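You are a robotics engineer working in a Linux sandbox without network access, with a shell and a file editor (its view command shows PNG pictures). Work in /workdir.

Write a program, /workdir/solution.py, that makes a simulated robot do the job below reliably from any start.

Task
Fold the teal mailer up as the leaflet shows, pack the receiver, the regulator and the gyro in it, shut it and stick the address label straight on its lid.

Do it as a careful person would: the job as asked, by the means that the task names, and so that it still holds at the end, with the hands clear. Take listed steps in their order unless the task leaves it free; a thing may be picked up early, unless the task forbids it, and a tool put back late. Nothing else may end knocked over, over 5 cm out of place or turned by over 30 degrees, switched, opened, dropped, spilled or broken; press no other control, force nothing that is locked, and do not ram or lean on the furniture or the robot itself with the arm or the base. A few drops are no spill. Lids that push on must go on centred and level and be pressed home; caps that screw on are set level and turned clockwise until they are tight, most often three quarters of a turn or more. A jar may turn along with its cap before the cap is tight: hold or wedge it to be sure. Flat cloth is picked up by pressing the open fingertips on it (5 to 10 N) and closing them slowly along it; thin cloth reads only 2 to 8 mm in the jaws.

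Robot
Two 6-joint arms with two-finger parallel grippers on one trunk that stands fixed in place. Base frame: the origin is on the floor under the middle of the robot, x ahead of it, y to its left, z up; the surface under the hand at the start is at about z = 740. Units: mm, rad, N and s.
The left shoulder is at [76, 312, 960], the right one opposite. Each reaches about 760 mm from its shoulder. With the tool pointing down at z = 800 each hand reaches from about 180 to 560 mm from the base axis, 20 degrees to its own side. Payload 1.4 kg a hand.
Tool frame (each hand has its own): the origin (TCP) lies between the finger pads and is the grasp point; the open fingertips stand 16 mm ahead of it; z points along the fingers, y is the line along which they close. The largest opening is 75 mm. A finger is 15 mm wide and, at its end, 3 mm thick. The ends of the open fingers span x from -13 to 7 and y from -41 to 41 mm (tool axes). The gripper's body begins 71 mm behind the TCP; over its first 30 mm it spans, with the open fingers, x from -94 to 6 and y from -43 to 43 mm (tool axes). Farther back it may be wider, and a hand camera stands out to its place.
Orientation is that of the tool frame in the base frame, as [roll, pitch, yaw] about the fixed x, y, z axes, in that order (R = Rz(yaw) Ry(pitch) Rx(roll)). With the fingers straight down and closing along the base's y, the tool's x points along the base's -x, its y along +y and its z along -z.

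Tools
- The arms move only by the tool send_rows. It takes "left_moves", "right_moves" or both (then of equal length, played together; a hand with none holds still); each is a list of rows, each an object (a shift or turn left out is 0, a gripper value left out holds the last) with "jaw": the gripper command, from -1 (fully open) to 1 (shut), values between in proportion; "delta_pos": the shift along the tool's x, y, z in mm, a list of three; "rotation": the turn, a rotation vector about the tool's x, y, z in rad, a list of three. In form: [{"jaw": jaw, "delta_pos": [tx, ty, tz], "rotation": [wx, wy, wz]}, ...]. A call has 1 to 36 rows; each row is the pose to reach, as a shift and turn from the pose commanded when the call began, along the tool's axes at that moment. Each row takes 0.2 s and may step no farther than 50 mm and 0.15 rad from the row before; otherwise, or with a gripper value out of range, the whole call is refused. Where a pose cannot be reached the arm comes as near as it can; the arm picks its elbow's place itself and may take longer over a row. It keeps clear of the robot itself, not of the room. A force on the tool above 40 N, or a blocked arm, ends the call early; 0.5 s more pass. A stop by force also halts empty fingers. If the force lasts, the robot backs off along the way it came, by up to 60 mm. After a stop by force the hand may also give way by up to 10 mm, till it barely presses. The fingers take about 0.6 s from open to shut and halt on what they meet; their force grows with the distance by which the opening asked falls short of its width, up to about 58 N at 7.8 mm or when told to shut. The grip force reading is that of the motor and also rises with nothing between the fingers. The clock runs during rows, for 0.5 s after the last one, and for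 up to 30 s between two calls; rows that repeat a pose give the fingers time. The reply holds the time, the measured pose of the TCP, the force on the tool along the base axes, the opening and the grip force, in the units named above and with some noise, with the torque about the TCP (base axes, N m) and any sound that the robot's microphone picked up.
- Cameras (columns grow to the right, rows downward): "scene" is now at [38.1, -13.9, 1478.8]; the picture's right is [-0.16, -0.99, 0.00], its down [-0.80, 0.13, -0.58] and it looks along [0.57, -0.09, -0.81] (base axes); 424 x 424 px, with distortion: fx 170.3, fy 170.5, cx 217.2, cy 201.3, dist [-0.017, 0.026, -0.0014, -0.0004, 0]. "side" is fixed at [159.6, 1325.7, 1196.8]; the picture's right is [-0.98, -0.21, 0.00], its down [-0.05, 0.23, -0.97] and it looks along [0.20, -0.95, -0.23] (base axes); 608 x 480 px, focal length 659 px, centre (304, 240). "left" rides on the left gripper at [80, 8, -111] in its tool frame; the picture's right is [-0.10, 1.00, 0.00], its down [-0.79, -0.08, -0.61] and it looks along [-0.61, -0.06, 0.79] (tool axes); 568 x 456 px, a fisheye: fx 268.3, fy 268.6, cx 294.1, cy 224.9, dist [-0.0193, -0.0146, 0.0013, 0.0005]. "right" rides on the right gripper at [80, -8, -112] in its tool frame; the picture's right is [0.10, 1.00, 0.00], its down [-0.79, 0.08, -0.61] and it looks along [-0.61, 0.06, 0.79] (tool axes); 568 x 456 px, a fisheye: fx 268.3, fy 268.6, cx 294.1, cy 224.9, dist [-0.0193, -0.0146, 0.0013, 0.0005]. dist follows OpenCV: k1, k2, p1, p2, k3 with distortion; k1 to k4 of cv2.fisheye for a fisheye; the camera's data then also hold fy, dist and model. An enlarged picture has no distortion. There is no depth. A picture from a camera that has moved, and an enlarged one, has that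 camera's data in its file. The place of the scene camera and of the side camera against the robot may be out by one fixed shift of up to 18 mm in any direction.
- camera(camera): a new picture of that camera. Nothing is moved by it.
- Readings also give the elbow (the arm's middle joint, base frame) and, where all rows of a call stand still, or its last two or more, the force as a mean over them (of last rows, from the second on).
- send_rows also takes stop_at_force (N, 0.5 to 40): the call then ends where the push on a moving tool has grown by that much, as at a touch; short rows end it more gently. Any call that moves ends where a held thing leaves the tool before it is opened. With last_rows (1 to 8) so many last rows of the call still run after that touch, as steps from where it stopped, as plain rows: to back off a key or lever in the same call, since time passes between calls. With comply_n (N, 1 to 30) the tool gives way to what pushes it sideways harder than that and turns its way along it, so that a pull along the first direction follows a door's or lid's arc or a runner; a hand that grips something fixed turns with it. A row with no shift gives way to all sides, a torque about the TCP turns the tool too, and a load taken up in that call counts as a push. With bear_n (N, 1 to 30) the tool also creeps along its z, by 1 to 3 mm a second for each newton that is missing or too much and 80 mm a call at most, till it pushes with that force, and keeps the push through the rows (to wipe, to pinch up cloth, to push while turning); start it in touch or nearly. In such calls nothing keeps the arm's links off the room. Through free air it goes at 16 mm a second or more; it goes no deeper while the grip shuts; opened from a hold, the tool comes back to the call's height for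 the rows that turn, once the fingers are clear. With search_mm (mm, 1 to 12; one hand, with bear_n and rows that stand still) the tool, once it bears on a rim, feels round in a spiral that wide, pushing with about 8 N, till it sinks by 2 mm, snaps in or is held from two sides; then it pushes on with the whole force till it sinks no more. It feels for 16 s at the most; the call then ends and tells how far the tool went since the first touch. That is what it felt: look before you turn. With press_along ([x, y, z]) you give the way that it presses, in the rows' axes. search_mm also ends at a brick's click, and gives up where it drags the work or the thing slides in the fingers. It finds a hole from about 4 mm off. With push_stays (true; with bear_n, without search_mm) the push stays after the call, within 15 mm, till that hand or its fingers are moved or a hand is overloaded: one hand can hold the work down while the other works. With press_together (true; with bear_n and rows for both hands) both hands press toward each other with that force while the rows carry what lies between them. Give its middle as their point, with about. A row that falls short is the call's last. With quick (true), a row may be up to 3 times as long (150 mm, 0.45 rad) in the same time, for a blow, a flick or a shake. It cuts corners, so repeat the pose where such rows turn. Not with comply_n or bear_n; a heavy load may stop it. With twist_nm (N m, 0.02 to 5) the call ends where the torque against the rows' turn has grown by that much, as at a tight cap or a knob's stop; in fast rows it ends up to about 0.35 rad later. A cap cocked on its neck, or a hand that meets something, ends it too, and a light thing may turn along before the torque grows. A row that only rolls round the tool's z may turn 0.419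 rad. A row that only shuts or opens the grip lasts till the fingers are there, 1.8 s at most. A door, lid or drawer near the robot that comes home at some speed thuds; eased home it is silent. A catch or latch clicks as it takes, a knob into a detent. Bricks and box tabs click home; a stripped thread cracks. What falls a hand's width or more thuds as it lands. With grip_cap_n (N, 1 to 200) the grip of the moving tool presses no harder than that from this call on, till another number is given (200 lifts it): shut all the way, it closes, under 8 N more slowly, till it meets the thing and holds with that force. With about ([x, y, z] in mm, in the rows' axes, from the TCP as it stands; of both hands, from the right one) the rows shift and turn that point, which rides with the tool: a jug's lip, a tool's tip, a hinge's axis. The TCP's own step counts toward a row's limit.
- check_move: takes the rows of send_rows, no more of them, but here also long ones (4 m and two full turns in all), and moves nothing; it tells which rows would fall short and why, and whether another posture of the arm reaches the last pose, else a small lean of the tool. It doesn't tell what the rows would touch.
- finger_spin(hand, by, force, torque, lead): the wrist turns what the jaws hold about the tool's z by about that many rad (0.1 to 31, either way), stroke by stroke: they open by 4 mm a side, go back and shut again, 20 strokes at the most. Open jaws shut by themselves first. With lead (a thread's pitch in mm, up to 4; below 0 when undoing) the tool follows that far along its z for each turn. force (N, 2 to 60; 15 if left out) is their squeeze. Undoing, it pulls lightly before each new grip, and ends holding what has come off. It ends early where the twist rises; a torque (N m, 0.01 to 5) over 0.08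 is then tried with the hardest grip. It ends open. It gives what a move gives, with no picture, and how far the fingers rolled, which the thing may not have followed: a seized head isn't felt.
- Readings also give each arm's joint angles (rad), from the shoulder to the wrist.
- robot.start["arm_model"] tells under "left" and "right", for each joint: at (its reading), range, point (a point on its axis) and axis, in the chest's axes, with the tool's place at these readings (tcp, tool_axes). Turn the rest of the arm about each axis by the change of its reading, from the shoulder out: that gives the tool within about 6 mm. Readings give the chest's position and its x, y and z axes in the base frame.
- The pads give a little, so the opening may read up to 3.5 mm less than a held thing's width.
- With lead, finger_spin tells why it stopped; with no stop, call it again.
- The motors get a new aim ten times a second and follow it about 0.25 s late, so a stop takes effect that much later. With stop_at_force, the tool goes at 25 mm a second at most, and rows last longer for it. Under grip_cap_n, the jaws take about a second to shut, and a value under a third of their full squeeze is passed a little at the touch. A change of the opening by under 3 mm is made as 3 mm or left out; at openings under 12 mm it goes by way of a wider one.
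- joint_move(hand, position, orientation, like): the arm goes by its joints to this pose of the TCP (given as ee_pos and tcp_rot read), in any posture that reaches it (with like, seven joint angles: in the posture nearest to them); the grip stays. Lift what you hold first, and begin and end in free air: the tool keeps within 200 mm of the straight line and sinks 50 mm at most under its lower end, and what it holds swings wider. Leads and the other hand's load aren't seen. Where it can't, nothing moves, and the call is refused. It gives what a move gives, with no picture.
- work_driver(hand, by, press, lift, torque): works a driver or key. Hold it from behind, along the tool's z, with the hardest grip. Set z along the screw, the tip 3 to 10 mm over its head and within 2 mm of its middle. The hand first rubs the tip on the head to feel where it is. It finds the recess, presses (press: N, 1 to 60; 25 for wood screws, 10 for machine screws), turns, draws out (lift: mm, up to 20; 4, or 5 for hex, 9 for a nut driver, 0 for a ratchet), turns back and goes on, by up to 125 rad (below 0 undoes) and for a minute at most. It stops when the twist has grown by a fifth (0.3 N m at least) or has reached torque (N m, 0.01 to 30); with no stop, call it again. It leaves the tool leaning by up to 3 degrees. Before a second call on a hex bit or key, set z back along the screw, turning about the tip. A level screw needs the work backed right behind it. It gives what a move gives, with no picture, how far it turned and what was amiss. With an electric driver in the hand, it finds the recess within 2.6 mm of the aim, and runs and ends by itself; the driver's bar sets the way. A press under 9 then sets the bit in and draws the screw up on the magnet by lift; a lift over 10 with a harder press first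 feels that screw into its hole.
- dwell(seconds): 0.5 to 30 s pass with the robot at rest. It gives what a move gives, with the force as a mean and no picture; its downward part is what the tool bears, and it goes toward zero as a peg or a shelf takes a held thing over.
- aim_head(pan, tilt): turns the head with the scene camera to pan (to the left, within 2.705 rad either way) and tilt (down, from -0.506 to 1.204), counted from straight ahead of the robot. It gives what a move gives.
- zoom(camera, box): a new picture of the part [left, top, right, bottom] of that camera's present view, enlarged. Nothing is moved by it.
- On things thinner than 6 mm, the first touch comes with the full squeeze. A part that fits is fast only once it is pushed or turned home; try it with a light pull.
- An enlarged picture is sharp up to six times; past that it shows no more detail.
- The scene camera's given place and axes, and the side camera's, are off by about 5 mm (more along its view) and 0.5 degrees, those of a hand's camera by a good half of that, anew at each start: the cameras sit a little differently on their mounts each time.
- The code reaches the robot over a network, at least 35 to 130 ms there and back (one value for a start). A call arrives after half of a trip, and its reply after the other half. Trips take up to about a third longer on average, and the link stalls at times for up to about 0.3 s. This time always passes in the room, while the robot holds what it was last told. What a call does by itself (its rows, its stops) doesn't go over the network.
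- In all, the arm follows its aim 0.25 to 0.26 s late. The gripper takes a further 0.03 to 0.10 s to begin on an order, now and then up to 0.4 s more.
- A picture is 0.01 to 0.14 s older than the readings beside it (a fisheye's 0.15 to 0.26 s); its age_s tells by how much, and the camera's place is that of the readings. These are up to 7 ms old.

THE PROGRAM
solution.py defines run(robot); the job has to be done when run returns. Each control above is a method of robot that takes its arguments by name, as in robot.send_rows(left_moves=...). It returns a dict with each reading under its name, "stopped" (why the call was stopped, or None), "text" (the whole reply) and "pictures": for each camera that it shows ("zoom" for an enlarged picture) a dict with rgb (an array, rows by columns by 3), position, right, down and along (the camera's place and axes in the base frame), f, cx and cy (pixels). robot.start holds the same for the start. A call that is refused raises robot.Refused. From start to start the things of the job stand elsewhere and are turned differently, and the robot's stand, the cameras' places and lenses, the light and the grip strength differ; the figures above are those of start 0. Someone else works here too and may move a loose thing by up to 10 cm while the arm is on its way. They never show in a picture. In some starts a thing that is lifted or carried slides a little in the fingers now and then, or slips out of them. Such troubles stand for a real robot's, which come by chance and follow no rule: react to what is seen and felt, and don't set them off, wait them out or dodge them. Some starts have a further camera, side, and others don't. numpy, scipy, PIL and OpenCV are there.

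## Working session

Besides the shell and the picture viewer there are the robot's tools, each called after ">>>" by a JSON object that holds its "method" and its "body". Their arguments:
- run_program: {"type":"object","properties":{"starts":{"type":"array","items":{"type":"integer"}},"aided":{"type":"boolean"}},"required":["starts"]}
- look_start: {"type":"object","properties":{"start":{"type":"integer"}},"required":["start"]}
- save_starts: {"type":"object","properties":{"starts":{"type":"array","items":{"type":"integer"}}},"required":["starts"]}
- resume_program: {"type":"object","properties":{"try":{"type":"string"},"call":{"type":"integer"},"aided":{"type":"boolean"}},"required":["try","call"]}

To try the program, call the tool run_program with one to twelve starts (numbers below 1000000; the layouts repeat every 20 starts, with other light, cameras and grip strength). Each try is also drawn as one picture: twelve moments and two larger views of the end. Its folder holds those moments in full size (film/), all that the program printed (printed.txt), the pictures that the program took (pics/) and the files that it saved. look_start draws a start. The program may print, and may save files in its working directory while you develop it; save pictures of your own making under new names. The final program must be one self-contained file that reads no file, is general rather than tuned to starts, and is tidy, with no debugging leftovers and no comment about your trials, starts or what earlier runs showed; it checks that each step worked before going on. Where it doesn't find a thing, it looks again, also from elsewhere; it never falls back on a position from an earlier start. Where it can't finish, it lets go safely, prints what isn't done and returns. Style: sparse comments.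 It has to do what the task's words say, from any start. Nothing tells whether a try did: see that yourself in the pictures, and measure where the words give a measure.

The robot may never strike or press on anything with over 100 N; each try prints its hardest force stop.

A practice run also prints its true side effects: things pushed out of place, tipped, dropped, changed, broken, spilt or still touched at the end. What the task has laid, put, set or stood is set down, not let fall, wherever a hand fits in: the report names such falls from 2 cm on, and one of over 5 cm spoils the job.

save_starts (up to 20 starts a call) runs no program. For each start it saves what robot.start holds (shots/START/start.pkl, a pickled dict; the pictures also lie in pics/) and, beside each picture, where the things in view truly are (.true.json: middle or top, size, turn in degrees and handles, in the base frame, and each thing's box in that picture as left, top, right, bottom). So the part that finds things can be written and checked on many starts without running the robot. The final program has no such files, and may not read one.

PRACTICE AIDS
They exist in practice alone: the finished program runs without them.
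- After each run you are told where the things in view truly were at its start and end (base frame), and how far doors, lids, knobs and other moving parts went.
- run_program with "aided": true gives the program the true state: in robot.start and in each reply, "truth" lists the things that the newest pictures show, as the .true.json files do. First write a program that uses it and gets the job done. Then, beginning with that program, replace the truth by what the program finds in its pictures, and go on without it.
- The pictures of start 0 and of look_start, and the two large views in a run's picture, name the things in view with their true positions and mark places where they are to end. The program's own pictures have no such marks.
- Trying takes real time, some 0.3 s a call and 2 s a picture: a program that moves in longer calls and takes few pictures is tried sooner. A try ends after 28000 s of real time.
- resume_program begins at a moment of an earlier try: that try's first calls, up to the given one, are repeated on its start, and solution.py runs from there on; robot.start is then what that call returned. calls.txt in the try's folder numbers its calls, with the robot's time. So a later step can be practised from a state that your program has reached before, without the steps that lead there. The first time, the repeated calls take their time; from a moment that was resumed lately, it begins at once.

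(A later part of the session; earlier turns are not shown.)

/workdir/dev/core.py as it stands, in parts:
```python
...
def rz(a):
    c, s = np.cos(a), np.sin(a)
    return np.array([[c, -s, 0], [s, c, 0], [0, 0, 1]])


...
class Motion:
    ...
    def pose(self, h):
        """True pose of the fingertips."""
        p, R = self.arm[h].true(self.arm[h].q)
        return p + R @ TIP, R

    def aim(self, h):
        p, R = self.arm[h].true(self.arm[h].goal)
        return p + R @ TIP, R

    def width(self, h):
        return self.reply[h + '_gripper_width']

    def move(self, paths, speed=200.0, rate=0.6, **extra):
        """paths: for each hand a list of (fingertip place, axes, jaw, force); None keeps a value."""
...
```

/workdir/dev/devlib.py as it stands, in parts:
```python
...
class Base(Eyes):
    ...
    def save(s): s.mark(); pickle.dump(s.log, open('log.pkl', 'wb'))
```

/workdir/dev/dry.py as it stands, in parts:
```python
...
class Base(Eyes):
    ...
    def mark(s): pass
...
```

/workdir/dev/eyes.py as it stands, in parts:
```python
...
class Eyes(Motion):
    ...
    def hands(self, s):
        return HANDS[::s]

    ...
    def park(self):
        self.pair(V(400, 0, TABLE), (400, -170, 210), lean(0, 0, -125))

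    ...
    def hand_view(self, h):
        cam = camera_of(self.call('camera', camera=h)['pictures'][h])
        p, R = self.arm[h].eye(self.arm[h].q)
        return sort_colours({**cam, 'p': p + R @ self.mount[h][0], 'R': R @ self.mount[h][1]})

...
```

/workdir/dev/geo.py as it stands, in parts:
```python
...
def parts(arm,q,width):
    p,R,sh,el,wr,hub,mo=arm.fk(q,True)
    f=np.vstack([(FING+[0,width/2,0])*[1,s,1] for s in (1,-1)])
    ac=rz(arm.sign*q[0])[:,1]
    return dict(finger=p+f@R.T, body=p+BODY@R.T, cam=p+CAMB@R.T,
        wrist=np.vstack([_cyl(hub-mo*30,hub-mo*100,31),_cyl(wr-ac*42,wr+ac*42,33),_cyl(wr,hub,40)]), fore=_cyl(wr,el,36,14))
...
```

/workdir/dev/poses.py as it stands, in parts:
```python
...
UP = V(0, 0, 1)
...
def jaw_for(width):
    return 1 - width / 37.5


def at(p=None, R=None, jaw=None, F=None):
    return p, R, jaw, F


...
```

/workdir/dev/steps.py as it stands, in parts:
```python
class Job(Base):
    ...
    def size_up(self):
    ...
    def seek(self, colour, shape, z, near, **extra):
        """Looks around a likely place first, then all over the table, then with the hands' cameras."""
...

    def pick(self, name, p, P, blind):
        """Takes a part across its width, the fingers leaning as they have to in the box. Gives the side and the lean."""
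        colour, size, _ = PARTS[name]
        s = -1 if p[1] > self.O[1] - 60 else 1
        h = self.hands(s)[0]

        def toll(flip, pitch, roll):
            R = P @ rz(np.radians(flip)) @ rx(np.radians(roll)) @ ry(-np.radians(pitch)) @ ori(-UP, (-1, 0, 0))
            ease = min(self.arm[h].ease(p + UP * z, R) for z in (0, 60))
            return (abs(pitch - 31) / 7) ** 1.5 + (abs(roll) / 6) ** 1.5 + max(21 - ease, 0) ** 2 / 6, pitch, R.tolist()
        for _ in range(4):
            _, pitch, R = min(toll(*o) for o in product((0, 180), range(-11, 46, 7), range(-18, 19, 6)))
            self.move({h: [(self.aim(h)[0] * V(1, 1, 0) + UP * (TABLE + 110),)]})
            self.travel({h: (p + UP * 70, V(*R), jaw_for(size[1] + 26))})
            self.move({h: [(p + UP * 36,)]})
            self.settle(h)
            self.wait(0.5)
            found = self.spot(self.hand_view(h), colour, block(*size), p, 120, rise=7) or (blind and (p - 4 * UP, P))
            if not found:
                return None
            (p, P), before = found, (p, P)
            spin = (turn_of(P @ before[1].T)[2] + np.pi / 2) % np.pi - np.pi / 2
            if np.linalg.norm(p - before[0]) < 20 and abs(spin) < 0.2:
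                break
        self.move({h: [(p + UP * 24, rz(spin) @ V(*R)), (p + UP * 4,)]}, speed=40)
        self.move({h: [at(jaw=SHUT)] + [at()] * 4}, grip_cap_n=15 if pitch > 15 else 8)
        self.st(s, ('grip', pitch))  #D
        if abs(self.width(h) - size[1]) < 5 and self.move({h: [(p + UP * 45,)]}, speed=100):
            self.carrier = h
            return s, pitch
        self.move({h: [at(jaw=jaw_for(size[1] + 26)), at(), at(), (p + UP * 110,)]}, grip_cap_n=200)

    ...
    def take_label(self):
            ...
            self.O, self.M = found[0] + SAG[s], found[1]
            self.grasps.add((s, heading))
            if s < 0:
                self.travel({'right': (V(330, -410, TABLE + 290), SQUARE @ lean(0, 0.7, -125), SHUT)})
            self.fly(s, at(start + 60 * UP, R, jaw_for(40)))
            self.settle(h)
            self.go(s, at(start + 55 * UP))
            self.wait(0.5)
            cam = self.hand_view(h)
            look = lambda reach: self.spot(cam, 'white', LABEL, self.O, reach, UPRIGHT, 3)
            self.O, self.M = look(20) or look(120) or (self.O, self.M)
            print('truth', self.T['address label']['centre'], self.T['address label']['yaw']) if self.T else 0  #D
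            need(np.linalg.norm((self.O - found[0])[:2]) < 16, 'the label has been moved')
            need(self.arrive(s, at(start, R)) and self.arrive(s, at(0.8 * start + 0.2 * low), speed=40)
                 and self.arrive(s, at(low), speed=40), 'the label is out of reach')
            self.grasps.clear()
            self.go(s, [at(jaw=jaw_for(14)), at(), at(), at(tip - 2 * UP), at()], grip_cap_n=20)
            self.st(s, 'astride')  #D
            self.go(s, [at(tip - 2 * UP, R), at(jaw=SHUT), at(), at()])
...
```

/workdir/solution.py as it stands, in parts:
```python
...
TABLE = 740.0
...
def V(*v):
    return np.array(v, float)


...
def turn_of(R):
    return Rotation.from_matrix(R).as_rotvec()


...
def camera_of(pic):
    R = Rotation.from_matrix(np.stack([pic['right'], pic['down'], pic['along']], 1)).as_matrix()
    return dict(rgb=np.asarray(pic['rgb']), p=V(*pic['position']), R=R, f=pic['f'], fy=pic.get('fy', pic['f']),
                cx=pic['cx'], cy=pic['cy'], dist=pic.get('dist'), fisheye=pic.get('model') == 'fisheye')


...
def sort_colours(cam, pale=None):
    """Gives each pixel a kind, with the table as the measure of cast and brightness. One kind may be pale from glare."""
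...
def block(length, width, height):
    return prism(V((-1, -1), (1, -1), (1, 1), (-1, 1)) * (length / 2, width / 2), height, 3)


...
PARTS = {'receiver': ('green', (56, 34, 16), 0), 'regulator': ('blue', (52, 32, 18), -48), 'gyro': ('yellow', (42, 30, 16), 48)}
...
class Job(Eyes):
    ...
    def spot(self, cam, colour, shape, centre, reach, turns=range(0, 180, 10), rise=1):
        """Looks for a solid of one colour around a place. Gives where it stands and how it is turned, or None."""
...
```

View /workdir/runs/124_start252/film.png

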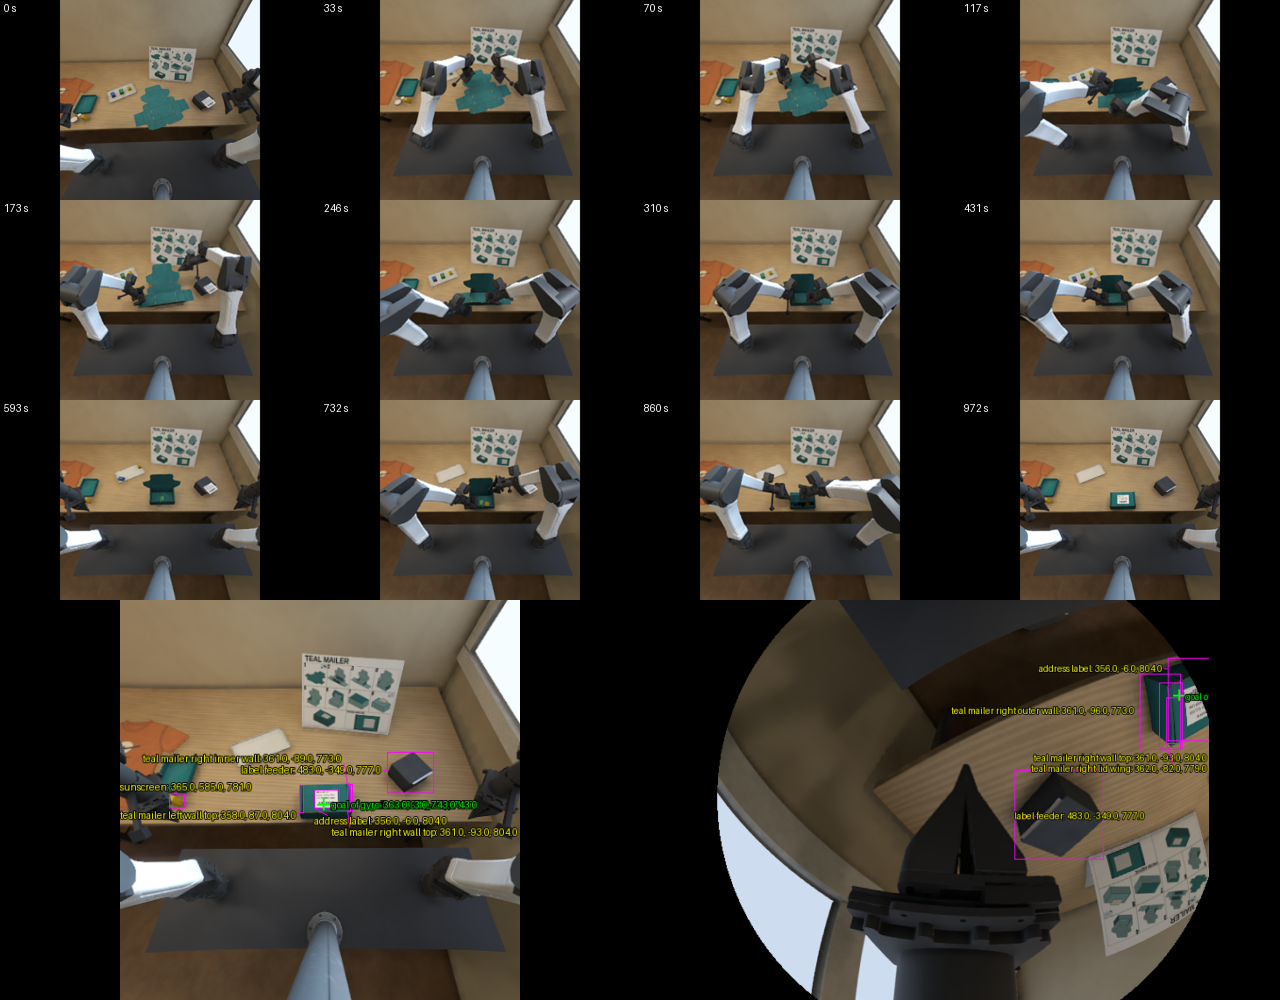

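```bash
cd /workdir; cat mont; R=runs/124_start252; python3 - <<'E'
from PIL import Image
import glob
fs=sorted(glob.glob('/workdir/runs/124_start252/film/*.png'))
ims=[Image.open(f).convert('RGB') for f in fs]
print(ims[0].size)
W,H=ims[0].size
out=Image.new('RGB',(4*400,3*300))
for i,im in enumerate(ims):
    out.paste(im.crop((0,int(H*.2),int(W*.66),int(H*.2+W*.495))).resize((400,300)),((i%4)*400,(i//4)*300))
out.save('/workdir/pics/b.png')
E
./mont $R 5 320 pics/253_zoom.png pics/255_zoom.png pics/257_zoom.png pics/262_left.png pics/268_left.png pics/273_zoom.png pics/278_left.png pics/284_zoom.png pics/289_left.png pics/295_zoom.png pics/300_left.png pics/306_zoom.png pics/313_zoom.png pics/318_left.png pics/323_left.png pics/334_zoom.png pics/339_left.png pics/345_zoom.png pics/350_left.png pics/363_zoom.png; sed -n 225,345p $R/calls.txt | tr '\n' ';'
```

```text
#!/usr/bin/env python3
import sys,glob
from PIL import Image, ImageDraw
# mont run cols size n1 n2 ...   (numbers of pics, or all)
run=sorted(glob.glob(f'/workdir/runs/{int(sys.argv[1]):03d}_*'))[0] if sys.argv[1].isdigit() else sys.argv[1]
cols=int(sys.argv[2]); W=int(sys.argv[3]); fs=[]
for a in sys.argv[4:] or ['all']:
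    if a=='all': fs+=[f for f in sorted(glob.glob(run+'/pics/*.png')) if '/000_' not in f]
    elif '-' in a and a.replace('-','').isdigit():
        lo,hi=map(int,a.split('-'))
        for n in range(lo,hi+1): fs+=sorted(glob.glob(run+f'/pics/{n:03d}_*.png'))
    elif a.isdigit(): fs+=sorted(glob.glob(run+f'/pics/{int(a):03d}_*.png'))
    else: fs+=sorted(glob.glob(run+'/'+a))
ims=[Image.open(f).convert('RGB') for f in fs]
ims=[m.resize((W,int(m.size[1]*W/m.size[0])),Image.LANCZOS) for m in ims]
H=max(m.size[1] for m in ims); rows=(len(ims)+cols-1)//cols
o=Image.new('RGB',(W*min(cols,len(ims)),H*rows))
for i,(m,f) in enumerate(zip(ims,fs)):
    ImageDraw.Draw(m).text((3,3),f.split('/')[-1][:-4],fill=(255,0,0)); o.paste(m,((i%cols)*W,(i//cols)*H))
o.save('/workdir/pics/a.png'); print(o.size,len(ims))
(640, 400)
(1600, 1280) 20
225 480.4 s send_rows;226 481.5 s dwell;227 481.6 s camera;228 483.5 s send_rows;229 488.7 s send_rows;230 491.1 s send_rows;231 494.4 s send_rows;232 494.5 s zoom;233 495.8 s send_rows;234 499.1 s send_rows;235 499.9 s send_rows;236 501.0 s dwell;237 501.1 s camera;238 503.1 s send_rows;239 508.3 s send_rows;240 510.7 s send_rows;241 514.1 s send_rows;242 514.3 s zoom;243 515.6 s send_rows;244 519.0 s send_rows;245 519.9 s send_rows;246 521.0 s dwell;247 521.1 s camera;248 523.0 s send_rows;249 529.3 s send_rows;250 531.7 s send_rows;251 535.1 s send_rows;252 535.2 s zoom;253 536.6 s send_rows;254 540.2 s send_rows;255 541.0 s send_rows;256 542.1 s dwell;257 542.4 s camera;258 544.3 s send_rows;259 547.7 s send_rows;260 549.0 s send_rows;261 552.0 s send_rows;262 553.6 s send_rows;263 553.7 s zoom;264 557.0 s send_rows;265 559.3 s send_rows;266 561.1 s send_rows;267 563.3 s send_rows;268 565.4 s send_rows;269 565.5 s zoom;270 566.6 s send_rows;271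 569.9 s send_rows;272 570.7 s send_rows;273 571.8 s dwell;274 571.9 s camera;275 573.3 s send_rows;276 574.5 s send_rows;277 575.3 s send_rows;278 576.5 s dwell;279 576.6 s camera;280 578.3 s send_rows;281 581.6 s send_rows;282 582.8 s send_rows;283 585.0 s send_rows;284 586.8 s send_rows;285 588.0 s send_rows;286 590.0 s send_rows;287 590.1 s zoom;288 593.3 s send_rows;289 593.4 s zoom;290 594.8 s send_rows;291 597.6 s send_rows;292 598.5 s send_rows;293 599.6 s dwell;294 599.8 s camera;295 601.7 s send_rows;296 605.1 s send_rows;297 607.2 s send_rows;298 609.0 s send_rows;299 612.0 s send_rows;300 612.1 s zoom;301 613.5 s send_rows;302 616.3 s send_rows;303 617.2 s send_rows;304 618.3 s dwell;305 618.4 s camera;306 620.3 s send_rows;307 624.0 s send_rows;308 625.2 s send_rows;309 628.8 s send_rows;310 630.4 s send_rows;311 630.5 s zoom;312 633.5 s send_rows;313 635.7 s send_rows;314 637.3 s send_rows;315 639.5 s send_rows;316 641.5 s send_rows;317 641.6 s zoom;318 642.7 s send_rows;319 646.0 s send_rows;320 646.9 s send_rows;321 648.0 s dwell;322 648.1 s camera;323 649.4 s send_rows;324 650.7 s send_rows;325 651.9 s send_rows;326 653.0 s dwell;327 653.1 s camera;328 657.3 s send_rows;329 657.5 s zoom;330 658.8 s send_rows;331 662.8 s send_rows;332 663.7 s send_rows;333 664.8 s dwell;334 664.9 s camera;335 666.9 s send_rows;336 669.9 s send_rows;337 671.6 s send_rows;338 675.4 s send_rows;339 677.1 s send_rows;340 677.2 s zoom;341 680.9 s send_rows;342 683.2 s send_rows;343 685.0 s send_rows;344 687.3 s send_rows;345 689.7 s send_rows;
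```

View /workdir/pics/b.png

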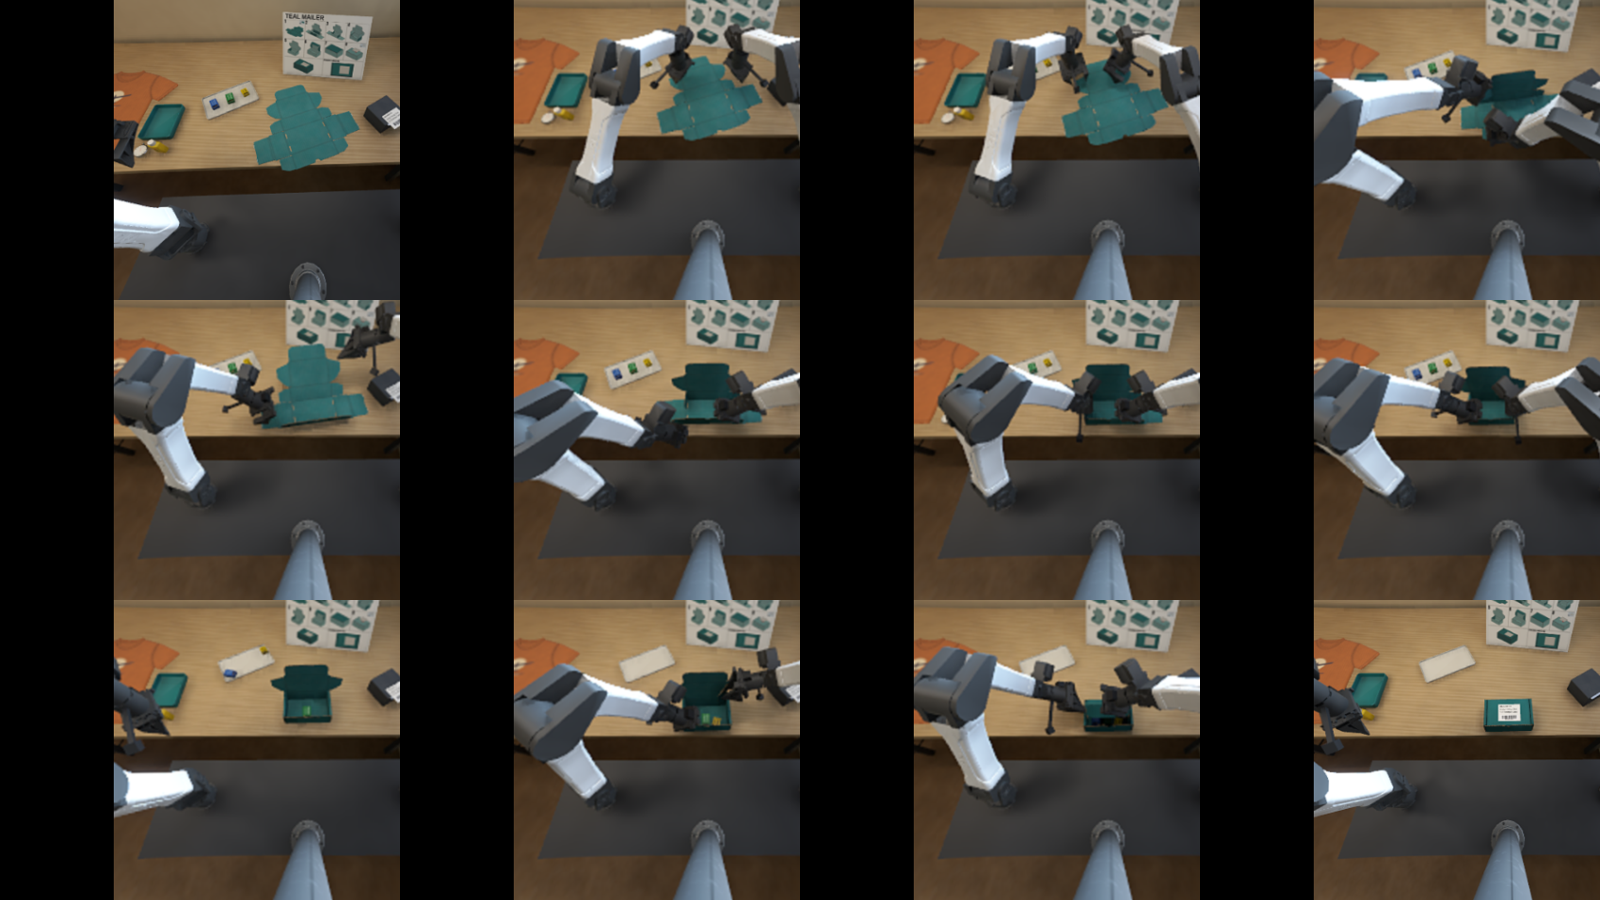

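View /workdir/pics/a.png

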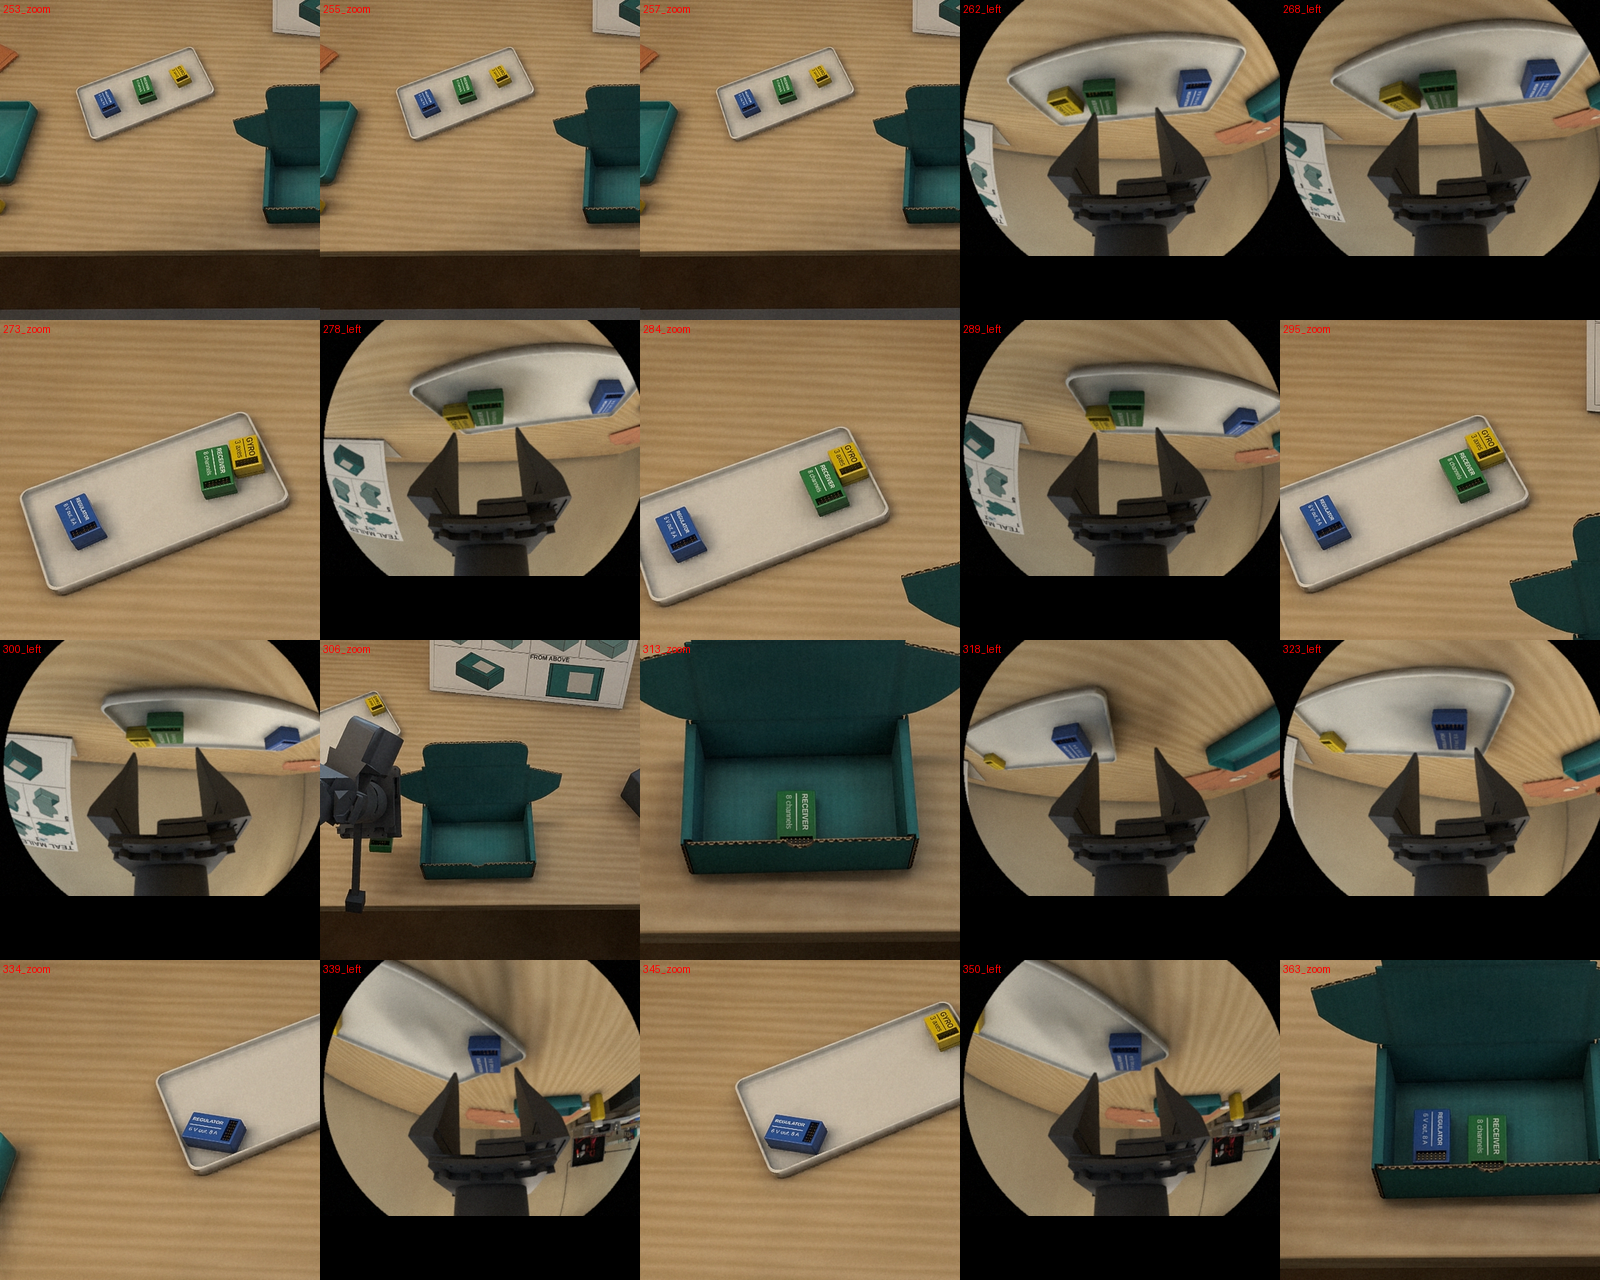

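```bash
cd /workdir; grep -n "^PARTS" -A4 solution.py; grep -n "^def block" -A14 solution.py; grep -n "^class Cam" -A40 solution.py | head -70; grep -n "def hand_view" -A14 solution.py; cat mk; cat dev/e.py | head -60; cat dev/final.py; cat runs/124_start252/pics/268_left.json; nproc
```

```text
532:PARTS = {'receiver': ('green', (56, 34, 16), 0), 'regulator': ('blue', (52, 32, 18), -48), 'gyro': ('yellow', (42, 30, 16), 48)}
533-LABEL, LABEL_Z, ON_LID = block(85, 70, 0.2), TABLE + 75, V(0, -3, 65)
534-UPRIGHT = range(-140, -39, 5)
535-SAG = {1: 2 * UP, -1: 9 * UP}  # how much lower than it reads a hand hangs at the feeder
536-DRIFT, TWIST = V(3.5, -5, 0), np.radians(-1)  # allow for the label's give in the grip
435:def block(length, width, height):
436-    return prism(V((-1, -1), (1, -1), (1, 1), (-1, 1)) * (length / 2, width / 2), height, 3)
437-
438-
439-def paint(shape, rings):
440-    mask = np.zeros(shape, np.uint8)
441-    for ring in rings:
442-        cv2.fillPoly(mask, [np.round((np.clip(ring, -2000, 3000) - 0.5) * 16).astype(np.int32)], 1, shift=4)
443-    return mask
444-
445-
446-def silhouette(cam, solid):
447-    """The solid's points on its outline in a picture: their numbers, pixels and outward normals."""
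448-    pixels = [project(cam, p) for p in solid]
449-    mask = paint(cam['kinds'].shape, [ring for p in pixels for ring in p])
685:    def hand_view(self, h):
686-        cam = camera_of(self.call('camera', camera=h)['pictures'][h])
687-        p, R = self.arm[h].eye(self.arm[h].q)
688-        return sort_colours({**cam, 'p': p + R @ self.mount[h][0], 'R': R @ self.mount[h][1]})
689-
690-    def scene_view(self, centre=None, half=None):
691-        """The head's whole picture, or an enlarged one of the place around a point."""
692-        if centre is None:
693-            cam = camera_of(self.call('camera', camera='scene')['pictures']['scene'])
694-            self.scene = {**cam, 'rgb': None, 'size': cam['rgb'].shape[1::-1]}
695-        else:
696-            half = min(half * self.scene['f'] / np.linalg.norm(centre - self.scene['p']), min(self.scene['size']) / 2 - 1)
697-            u = np.clip(project(self.scene, centre), half, V(*self.scene['size']) - half)
698-            cam = camera_of(self.call('zoom', camera='scene', box=np.r_[u - half, u + half].tolist())['pictures']['zoom'])
699-        return sort_colours({**cam, 'p': cam['p'] + self.head[:3], 'R': turn(self.head[3:]) @ cam['R']})
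#!/bin/bash
# mk exp.py [run call [start]]
cd /workdir; { cat dev/core.py dev/box.py dev/sight.py dev/poses.py dev/eyes.py; if [ -n "$2" ]; then echo "STATE = '$(base64 -w0 runs/$(printf %03d $2)_start${4:-*}/state$3.pkl)'"; else echo "STATE = None"; fi; cat dev/devlib.py dev/steps.py $1; } > solution.py; python3 -m py_compile solution.py
def run(robot):
    import sys
    out, sys.stdout = sys.stdout, open('out.txt', 'w', buffering=1)
    b = Job(robot)
    try:
        for k, (name, step) in enumerate(b.plan()):
            if k >= getattr(b, 'first', 0):
                print('STAGE', k); step(); print('clock', b.reply['clock']); b.first = k + 1; b.mark()
    except Exception as e:
        import traceback; traceback.print_exc(file=sys.stdout); print(k, repr(e), file=out)
        if isinstance(e, Stuck): b.withdraw()
    b.save(); sys.stdout.close(); sys.stdout = out


def run(robot):
    job = Job(robot)
    plan = job.plan()
    for k, (_, step) in enumerate(plan):
        try:
            step()
        except Exception as trouble:
            with suppress(Stuck):
                job.withdraw()
            print(f'Stopped: {trouble}. Not done:', ', '.join(name for name, _ in plan[k:]))
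            return
    print('The mailer is folded, packed, shut and labelled.')
{"position": [507.9, 302.7, 827.9], "right": [-0.2133, 0.9727, 0.0913], "down": [0.3228, -0.018, 0.9463], "along": [0.9221, 0.2313, -0.3101], "f": 268.3, "cx": 294.1, "cy": 224.9, "fy": 268.6, "dist": [-0.0193, -0.0146, 0.0013, 0.0005], "model": "fisheye", "age_s": 0.199}2
```

```bash
cd /workdir; cat > dev/t_room.py <<'E'
import json, time, sys
sys.path.insert(0,'/workdir')
from solution import *
from PIL import Image
def load(f):
    d=json.load(open(f+'.json')); d['rgb']=np.array(Image.open(f+'.png').convert('RGB'))
    return sort_colours(camera_of(d))
for n in ('257_zoom','262_left','268_left','273_zoom','278_left','284_zoom','289_left','295_zoom','300_left','318_left','323_left','334_zoom','339_left','345_zoom','350_left'):
    cam=load('/workdir/runs/124_start252/pics/'+n)
    t=time.time(); out={}
    for name,(c,size,_) in PARTS.items():
        out[name]=Job.spot(None,cam,c,block(*size),V(625,335,TABLE+4),120,rise=7 if 'left' in n else 1)
    s=' '.join(f"{k[:4]} {v[0].round()} {np.degrees(turn_of(v[1])[2]):.0f}" if v else f'{k[:4]} -' for k,v in out.items())
    if out['receiver'] and out['gyro']:
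        p,P=out['receiver']; q=(out['gyro'][0]+block(*PARTS['gyro'][1]).reshape(-1,3)@out['gyro'][1].T-p)@P
        s+=f" gap {np.abs(q[:,1]).min()-17:.1f} x {q[:,0].min():.0f} {q[:,0].max():.0f}"
    print(n,s,round(time.time()-t,1))
E
python3 dev/t_room.py; grep -n "^def prism" -A10 solution.py; grep -n "^def jaw_for" -A4 solution.py; grep -n "def settle" -A16 solution.py;  grep -n "def move" -A48 solution.py; sed -n 1,80p dev/devlib.py
```

```text
257_zoom rece [604. 354. 743.] 25 regu [571. 419. 744.] 32 gyro [639. 288. 744.] 32 gap 39.7 x -19 26 0.2
262_left rece [646. 336. 732.] 18 regu [595. 442. 732.] 37 gyro [664. 292. 729.] 32 gap 11.6 x -20 28 0.3
268_left rece [648. 336. 734.] 18 regu [589. 444. 736.] 58 gyro [665. 291. 731.] 34 gap 11.0 x -21 27 0.3
273_zoom rece [634. 293. 743.] 15 regu [572. 420. 743.] 33 gyro [654. 267. 744.] 16 gap -1.3 x -9 33 0.2
278_left rece [661. 302. 731.] 14 regu [596. 438. 739.] 29 gyro [685. 270. 729.] 15 gap 4.5 x -6 37 0.3
284_zoom rece [641. 262. 744.] 25 regu [581. 398. 743.] 32 gyro [673. 242. 744.] 27 gap -1.0 x -0 42 0.2
289_left rece - regu [585. 396. 754.] 117 gyro - 0.4
295_zoom rece [666. 232. 743.] 26 regu [603. 367. 743.] 32 gyro [703. 216. 744.] 28 gap -1.9 x 4 47 0.2
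300_left rece - regu [629. 386. 742.] 25 gyro - 0.5
318_left rece - regu [600. 370. 746.] 33 gyro [731. 219. 728.] 95 0.3
323_left rece - regu [629. 375. 734.] 31 gyro [715. 220. 741.] 118 0.4
334_zoom rece - regu [574. 357. 743.] 79 gyro - 0.3
339_left rece - regu [588. 372. 737.] 76 gyro - 0.4
345_zoom rece - regu [574. 354. 743.] 80 gyro [716. 218. 744.] 28 0.3
350_left rece - regu [588. 371. 736.] 77 gyro - 0.4
428:def prism(outline, height, step=5):
429-    corners = np.array(outline, float)
430-    ring = [a + (b - a) * t for a, b in zip(corners, np.roll(corners, -1, 0))
431-            for n in [max(int(np.linalg.norm(b - a) / step), 1)] for t in np.r_[0.001, np.arange(0.5, n) / n, 0.999]]
432-    return np.array([np.c_[ring, [z] * len(ring)] for z in (0, height)])
433-
434-
435-def block(length, width, height):
436-    return prism(V((-1, -1), (1, -1), (1, 1), (-1, 1)) * (length / 2, width / 2), height, 3)
437-
438-
549:def jaw_for(width):
550-    return 1 - width / 37.5
551-
552-
553-def at(p=None, R=None, jaw=None, F=None):
297:    def settle(self, *hands):
298-        """Takes up the sag of arms that stand in free air."""
299-        for h in hands:
300-            arm = self.arm[h]
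301-            arm.trim = np.clip(arm.trim + 0.7 * (arm.goal - arm.q), -0.02, 0.02)
302-
303-    def drives(self, h, seq):
304-        """Joint commands that make up for friction and give the force asked at the fingertips."""
305-        arm = self.arm[h]
306-        out = [(arm.ik(*arm.sent)[0], None)]
307-        for q, jaw, force in seq:
308-            drive = q + arm.give(q, force)
309-            arm.slack = np.clip(arm.slack + (drive - arm.drive) / 0.004, -1, 1)
310-            arm.goal, arm.drive, arm.push = q, drive, force
311-            out.append((np.clip(drive + arm.slack * arm.FRICTION + arm.trim, arm.LOW + 0.003, arm.HIGH - 0.003), jaw))
312-        return out
313-
255:    def move(self, paths, speed=200.0, rate=0.6, **extra):
256-        """paths: for each hand a list of (fingertip place, axes, jaw, force); None keeps a value."""
257-        at = {h: (*self.aim(h), self.arm[h].push) for h in paths}
258-        steps = {h: [] for h in paths}
259-        for k in range(max(len(w) for w in paths.values())):
260-            legs, n = {}, 1
261-            for h, way in paths.items():
262-                p, R, jaw, F = (*way[min(k, len(way) - 1)], *[None] * 4)[:4]
263-                p, R, F = (old if new is None else np.asarray(new, float) for old, new in zip(at[h], (p, R, F)))
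264-                spin = turn_of(at[h][1].T @ R)
265-                legs[h] = (p, R, F, spin, jaw)
266-                n = max(n, np.linalg.norm(p - at[h][0]) / (0.2 * speed), np.linalg.norm(spin) / (0.2 * rate),
267-                        np.linalg.norm(F - at[h][2]) / 2)
268-            n = int(np.ceil(n - 1e-6))
269-            for h, (p, R, F, spin, jaw) in legs.items():
270-                p0, R0, F0 = at[h]
271-                for t in np.arange(1, n + 1) / n:
272-                    Q = R0 @ turn(spin * t)
273-                    q, _ = self.arm[h].solve(p0 + (p - p0) * t - Q @ TIP, Q)
274-                    steps[h].append((q, jaw, F0 + (F - F0) * t))
275-                at[h] = (p, R, F)
276-        return self.play(steps, **extra)
277-
278-    def route(self, h, p, R, n):
279-        """Joint angles on the way to a pose, raised where the fingertips would sink under the straight line."""
280-        arm, way = self.arm[h], []
281-        for q, z in zip(np.linspace(arm.goal, arm.solve(p - R @ TIP, R)[0], n + 1), np.linspace(self.aim(h)[0][2], p[2], n + 1)):
282-            u, Q = arm.true(q)
283-            dip = z - (u + Q @ TIP)[2] - 5
284-            way.append(arm.solve(u + V(0, 0, dip), Q)[0] if dip > 0 else q)
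285-        return way
286-
287-    def travel(self, goals):
288-        """Goes by the joints, through free air, to these poses (fingertip place, axes, jaw)."""
289-        n = 1
290-        for h, (p, R, _) in goals.items():
291-            way = [self.arm[h].fk(q) for q in self.route(h, p, R, 20)]
292-            for (p0, R0), (p1, R1) in zip(way, way[1:]):
293-                n = max(n, 20 * np.linalg.norm(p1 - p0) / 40, 20 * np.linalg.norm(turn_of(R0.T @ R1)) / 0.11)
294-        n = int(np.ceil(n)) + 1
295-        return self.play({h: [(q, jaw, np.zeros(3)) for q in self.route(h, p, R, n)[1:]] for h, (p, R, jaw) in goals.items()})
296-
297-    def settle(self, *hands):
298-        """Takes up the sag of arms that stand in free air."""
299-        for h in hands:
300-            arm = self.arm[h]
301-            arm.trim = np.clip(arm.trim + 0.7 * (arm.goal - arm.q), -0.02, 0.02)
302-
303-    def drives(self, h, seq):
import pickle, base64
np.set_printoptions(precision=1, suppress=True, linewidth=200)
SHORT = {'front wall':'F','back wall':'B','lid':'L','right outer wall':'Ro','right wall top':'Rt','right inner wall':'Ri','left outer wall':'Lo','left wall top':'Lt','left inner wall':'Li','right front ear':'Rfe','left front ear':'Lfe','right back ear':'Rbe','left back ear':'Lbe','right lid wing':'Rw','left lid wing':'Lw','tuck flap':'T'}
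class Base(Eyes):
    def __init__(s, robot):
        s.log = []; s.T = {}; s.n = 0
        (Motion if STATE else Eyes).__init__(s, robot)
        if STATE:
            st = pickle.loads(base64.b64decode(STATE))
            for h in HANDS: s.arm[h].__dict__.update(st['arm'][h])
            s.__dict__.update(st['vars'])
    def mark(s):
        pickle.dump(dict(arm={h: s.arm[h].__dict__ for h in HANDS}, vars={k: v for k, v in s.__dict__.items() if k not in ('log', 'robot', 'arm', 'reply')}), open(f'state{s.n}.pkl', 'wb')); print('MARK', s.n)
    def note(s, r):
        for t in r.get('truth', []): s.T[t['name'].replace('teal mailer ', '')] = t
        return super().note(r)
    def call(s, name, **k):
        r = super().call(name, **k); s.n += 1; s.log.append((name, k, r))
        e = ' | '.join(l for l in r['text'].split('\n') if not l.startswith(('left_', 'right_', 'clock', 'chest', 'head', 'left joints allow', 'right joints allow', 'stops so far')))
        if e and name not in ('zoom', 'camera'): print(f'[{s.n}]  !', e[:250])
        return r
    def frame(s):
        m = s.T['teal mailer']; s.O = V(m['centre'][0], m['centre'][1], 740); s.M = rz(np.radians(m['yaw']))
    def st(s, sd, tag='', both=False, only=False):
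        tr = {t['name'].replace('teal mailer ', ''): t for t in s.reply.get('truth', [])}
        m = tr.get('teal mailer'); S = V(sd,1,1); I = lambda v: ','.join(f'{x:.0f}' for x in np.round(v)+0.)
        mm = '' if m is None else f"box {I(s.M.T@(V(*m['centre'])-s.O))} {m['yaw']-np.degrees(np.arctan2(s.M[1,0], s.M[0,0])):.0f}" + (f" t{m['tilt']}" if m['tilt'] else '')
        o = ''
        for h in HANDS[::sd][:1+both-only]:
            o += f" {h[0]} {I(S*(s.M.T@(s.pose(h)[0]-s.O)))} d {I(S*(s.M.T@(s.aim(h)[0]-s.pose(h)[0])))} F {I(S*(s.M.T@V(*s.reply[h+'_force'])))}" + (f" w{s.width(h):.0f}" if s.width(h) > 1 else '')
        print(f'[{s.n}]', tag, o, mm, ' '.join(f"{SHORT.get(n, n)}={t['now']:.0f}" for n, t in tr.items() if 'now' in t and abs(t['now']) > 1.5))
    def lk(s, cam, P, half): return s.scene_view(s.O+s.M@V(*P), half)
    def see(s, sd, tag): s.lk('scene', (0, 70, 30), 290); s.st(sd, tag)
    def lab(s, sd, tag):
        s.lk('scene', (0, 0, 70), 110); t = s.T['address label']; m = s.T['teal mailer']; s.st(sd, tag, True)
        print('   label', rz(-np.radians(m['yaw']))@(V(*t['centre'])-m['centre']), t['yaw']-m['yaw'], t['tilt'], t['foot_top_z'])
    def cam(s, c): return s.call('camera', camera=c)
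    def save(s): s.mark(); pickle.dump(s.log, open('log.pkl', 'wb'))
```

```bash
cd /workdir; cp dev/steps.py dev/steps_124.py; python3 - <<'E'
s=open('dev/steps.py').read()
s=s.replace('''    def pick(self, name, p, P, blind):''','''    def gaps(self, cam, name, p, P):
        """How far from either side of a part a finger may come down and still miss the other parts."""
        beside = [V(-999, 999)]
        for other, (colour, size, _) in PARTS.items():
            found = other != name and self.spot(cam, colour, block(*size), p, 120, rise=7)
            if found and abs(found[0][2] - p[2]) < 10:
                rim = (found[0] + block(*size)[0] @ found[1].T - p) @ P
                beside.append(rim[np.abs(rim[:, 0]) < 14, 1])
        y = np.concatenate(beside)
        return np.clip((V(y[y > 0].min(), -y[y < 0].max()) - PARTS[name][1][1] / 2 - 5) / 2, 2, 13)

    def pick(self, name, p, P, blind):''')
s=s.replace('''            found = self.spot(self.hand_view(h), colour, block(*size), p, 120, rise=7) or (blind and (p - 4 * UP, P))
''','''            cam = self.hand_view(h)
            found = self.spot(cam, colour, block(*size), p, 120, rise=7) or (blind and (p - 4 * UP, P))
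''')
s=s.replace('''        self.move({h: [(p + UP * 24, rz(spin) @ V(*R)), (p + UP * 4,)]}, speed=40)
''','''        gaps = self.gaps(cam, name, p, P)
        p, jaw = p + P[:, 1] * (gaps[0] - gaps[1]) / 2, jaw_for(size[1] + gaps.sum())
        self.st(s, ('gaps', gaps, p))  #D
        self.move({h: [(p + UP * 24, rz(spin) @ V(*R), jaw), (p + UP * 4,)]}, speed=40)
        self.st(s, 'low')  #D
''')
s=s.replace('''[at(jaw=jaw_for(size[1] + 26)), at(), at(), (p + UP * 110,)]''','''[at(jaw=jaw_for(size[1] + min(gaps.sum(), 12))), at(), at(), (p + UP * 110,)]''')
open('dev/steps.py','w').write(s)
E
grep -n "def plan" -A22 dev/steps.py; grep -n "def park" -A12 dev/*.py | head -20; grep -n "def survey\|def calibrate\|def find" dev/*.py | head
```

```text
902:    def plan(self):
903-        return [('finding the mailer', self.size_up),
904-                ('breaking its long creases', lambda: self.retry(self.break_creases)),
905-                ('the front and back walls', lambda: self.retry(self.fold_walls)),
906-                ('the left side', lambda: self.retry(lambda: self.close_side(-1))),
907-                ('the right side', lambda: self.retry(lambda: self.close_side(1))),
908-                ('packing the parts', lambda: self.retry(self.pack_all)),
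909-                ('the right wing', lambda: self.retry(lambda: self.fold_flaps(1))),
910-                ('the left wing and the tuck flap', lambda: self.retry(lambda: self.fold_flaps(-1))),
911-                ('shutting the lid', lambda: self.retry(self.close_lid)),
912-                ('the label', lambda: self.retry(self.stick_label, 6))]
dev/eyes.py:47:    def park(self):
dev/eyes.py-48-        self.pair(V(400, 0, TABLE), (400, -170, 210), lean(0, 0, -125))
dev/eyes.py-49-
dev/eyes.py-50-    def tip(self, s, k=0):
dev/eyes.py-51-        """Where the working (k = 0) or the holding hand's fingertips are meant to be."""
dev/eyes.py-52-        return V(s, 1, 1) * (self.M.T @ (self.aim(self.hands(s)[k])[0] - self.O))
dev/eyes.py-53-
dev/eyes.py-54-    def felt(self, s, k=0):
dev/eyes.py-55-        """Where they are."""
dev/eyes.py-56-        return V(s, 1, 1) * (self.M.T @ (self.pose(self.hands(s)[k])[0] - self.O))
dev/eyes.py-57-
dev/eyes.py-58-    def pinches(self, s, k=0):
dev/eyes.py-59-        return 1.2 < self.width(self.hands(s)[k]) < 8
--
dev/eyes_099.py:47:    def park(self):
dev/eyes_099.py-48-        self.pair(V(400, 0, TABLE), (400, -170, 210), lean(0, 0, -125))
dev/eyes_099.py-49-
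dev/eyes_099.py-50-    def tip(self, s, k=0):
dev/eyes_099.py-51-        """Where the working (k = 0) or the holding hand's fingertips are meant to be."""
dev/eyes_099.py-52-        return V(s, 1, 1) * (self.M.T @ (self.aim(self.hands(s)[k])[0] - self.O))
dev/dry.py:45:    def calibrate(s): return True
dev/dry.py:47:    def survey(s):
dev/eyes.py:85:    def find_blank(self):
dev/eyes.py:125:    def calibrate(self):
dev/eyes.py:173:    def survey(self):
dev/eyes_099.py:85:    def find_blank(self):
dev/eyes_099.py:125:    def calibrate(self):
dev/eyes_099.py:168:    def survey(self):
dev/eyes_114.py:84:    def find_blank(self):
dev/eyes_114.py:124:    def calibrate(self):
```

```bash
cd /workdir; cat > dev/e_pick.py <<'E'
class J(Job):
    def st(s, sd, tag='', *a, **k):
        h = s.hands(sd)[0]
        tr = {t['name']: t for t in s.reply.get('truth', [])}
        print(f'[{s.n}]', tag, h[0], 'tip', s.pose(h)[0].round(), 'aim', s.aim(h)[0].round(), 'F', V(*s.reply[h+'_force']).round(), 'w', s.width(h),
              ' '.join(f"{n[:4]} {V(*t['centre']).round()} {t['yaw']:.0f}" for n, t in tr.items() if n in PARTS or 'tray' in n))
    def hand_view(s, h):
        c = super().hand_view(h); s.st(1 if s.hands(1)[0] == h else -1, 'view'); return c

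def run(robot):
    import sys
    out, sys.stdout = sys.stdout, open('out.txt', 'w', buffering=1)
    b = J(robot)
    try:
        b.size_up(); b.park(); b.mark()
        print('PICKS')
        look = lambda n: b.seek(PARTS[n][0], block(*PARTS[n][1]), TABLE + 4, V(450, 300, 0))
        for gap in (11, 6, None):
            f, g = look('receiver'), look('gyro'); b.st(1, 'parked')
            held = b.pick('receiver', *f, False)
            print('HELD', held)
            if held:
                h = b.carrier; b.carrier = None; b.st(held[0], 'up')
                if gap:
                    d = (g[0] - f[0]) @ f[1][:, 1]
                    shift = f[1][:, 1] * np.sign(d) * (abs(d) - 32 - gap)
                    p = b.aim(h)[0] + shift
                    b.move({h: [(p,), (p - UP * 40,)]}, speed=50)
                    b.move({h: [at(jaw=jaw_for(41)), at(), at(), (p + UP * 60,)]}, grip_cap_n=200)
                    b.st(held[0], 'set')
            if gap: b.park()
    except Exception as e:
        import traceback; traceback.print_exc(file=sys.stdout); print(repr(e), file=out)
    b.save(); sys.stdout.close(); sys.stdout = out
E
./mk dev/e_pick.py
```

```text
(no output)
```

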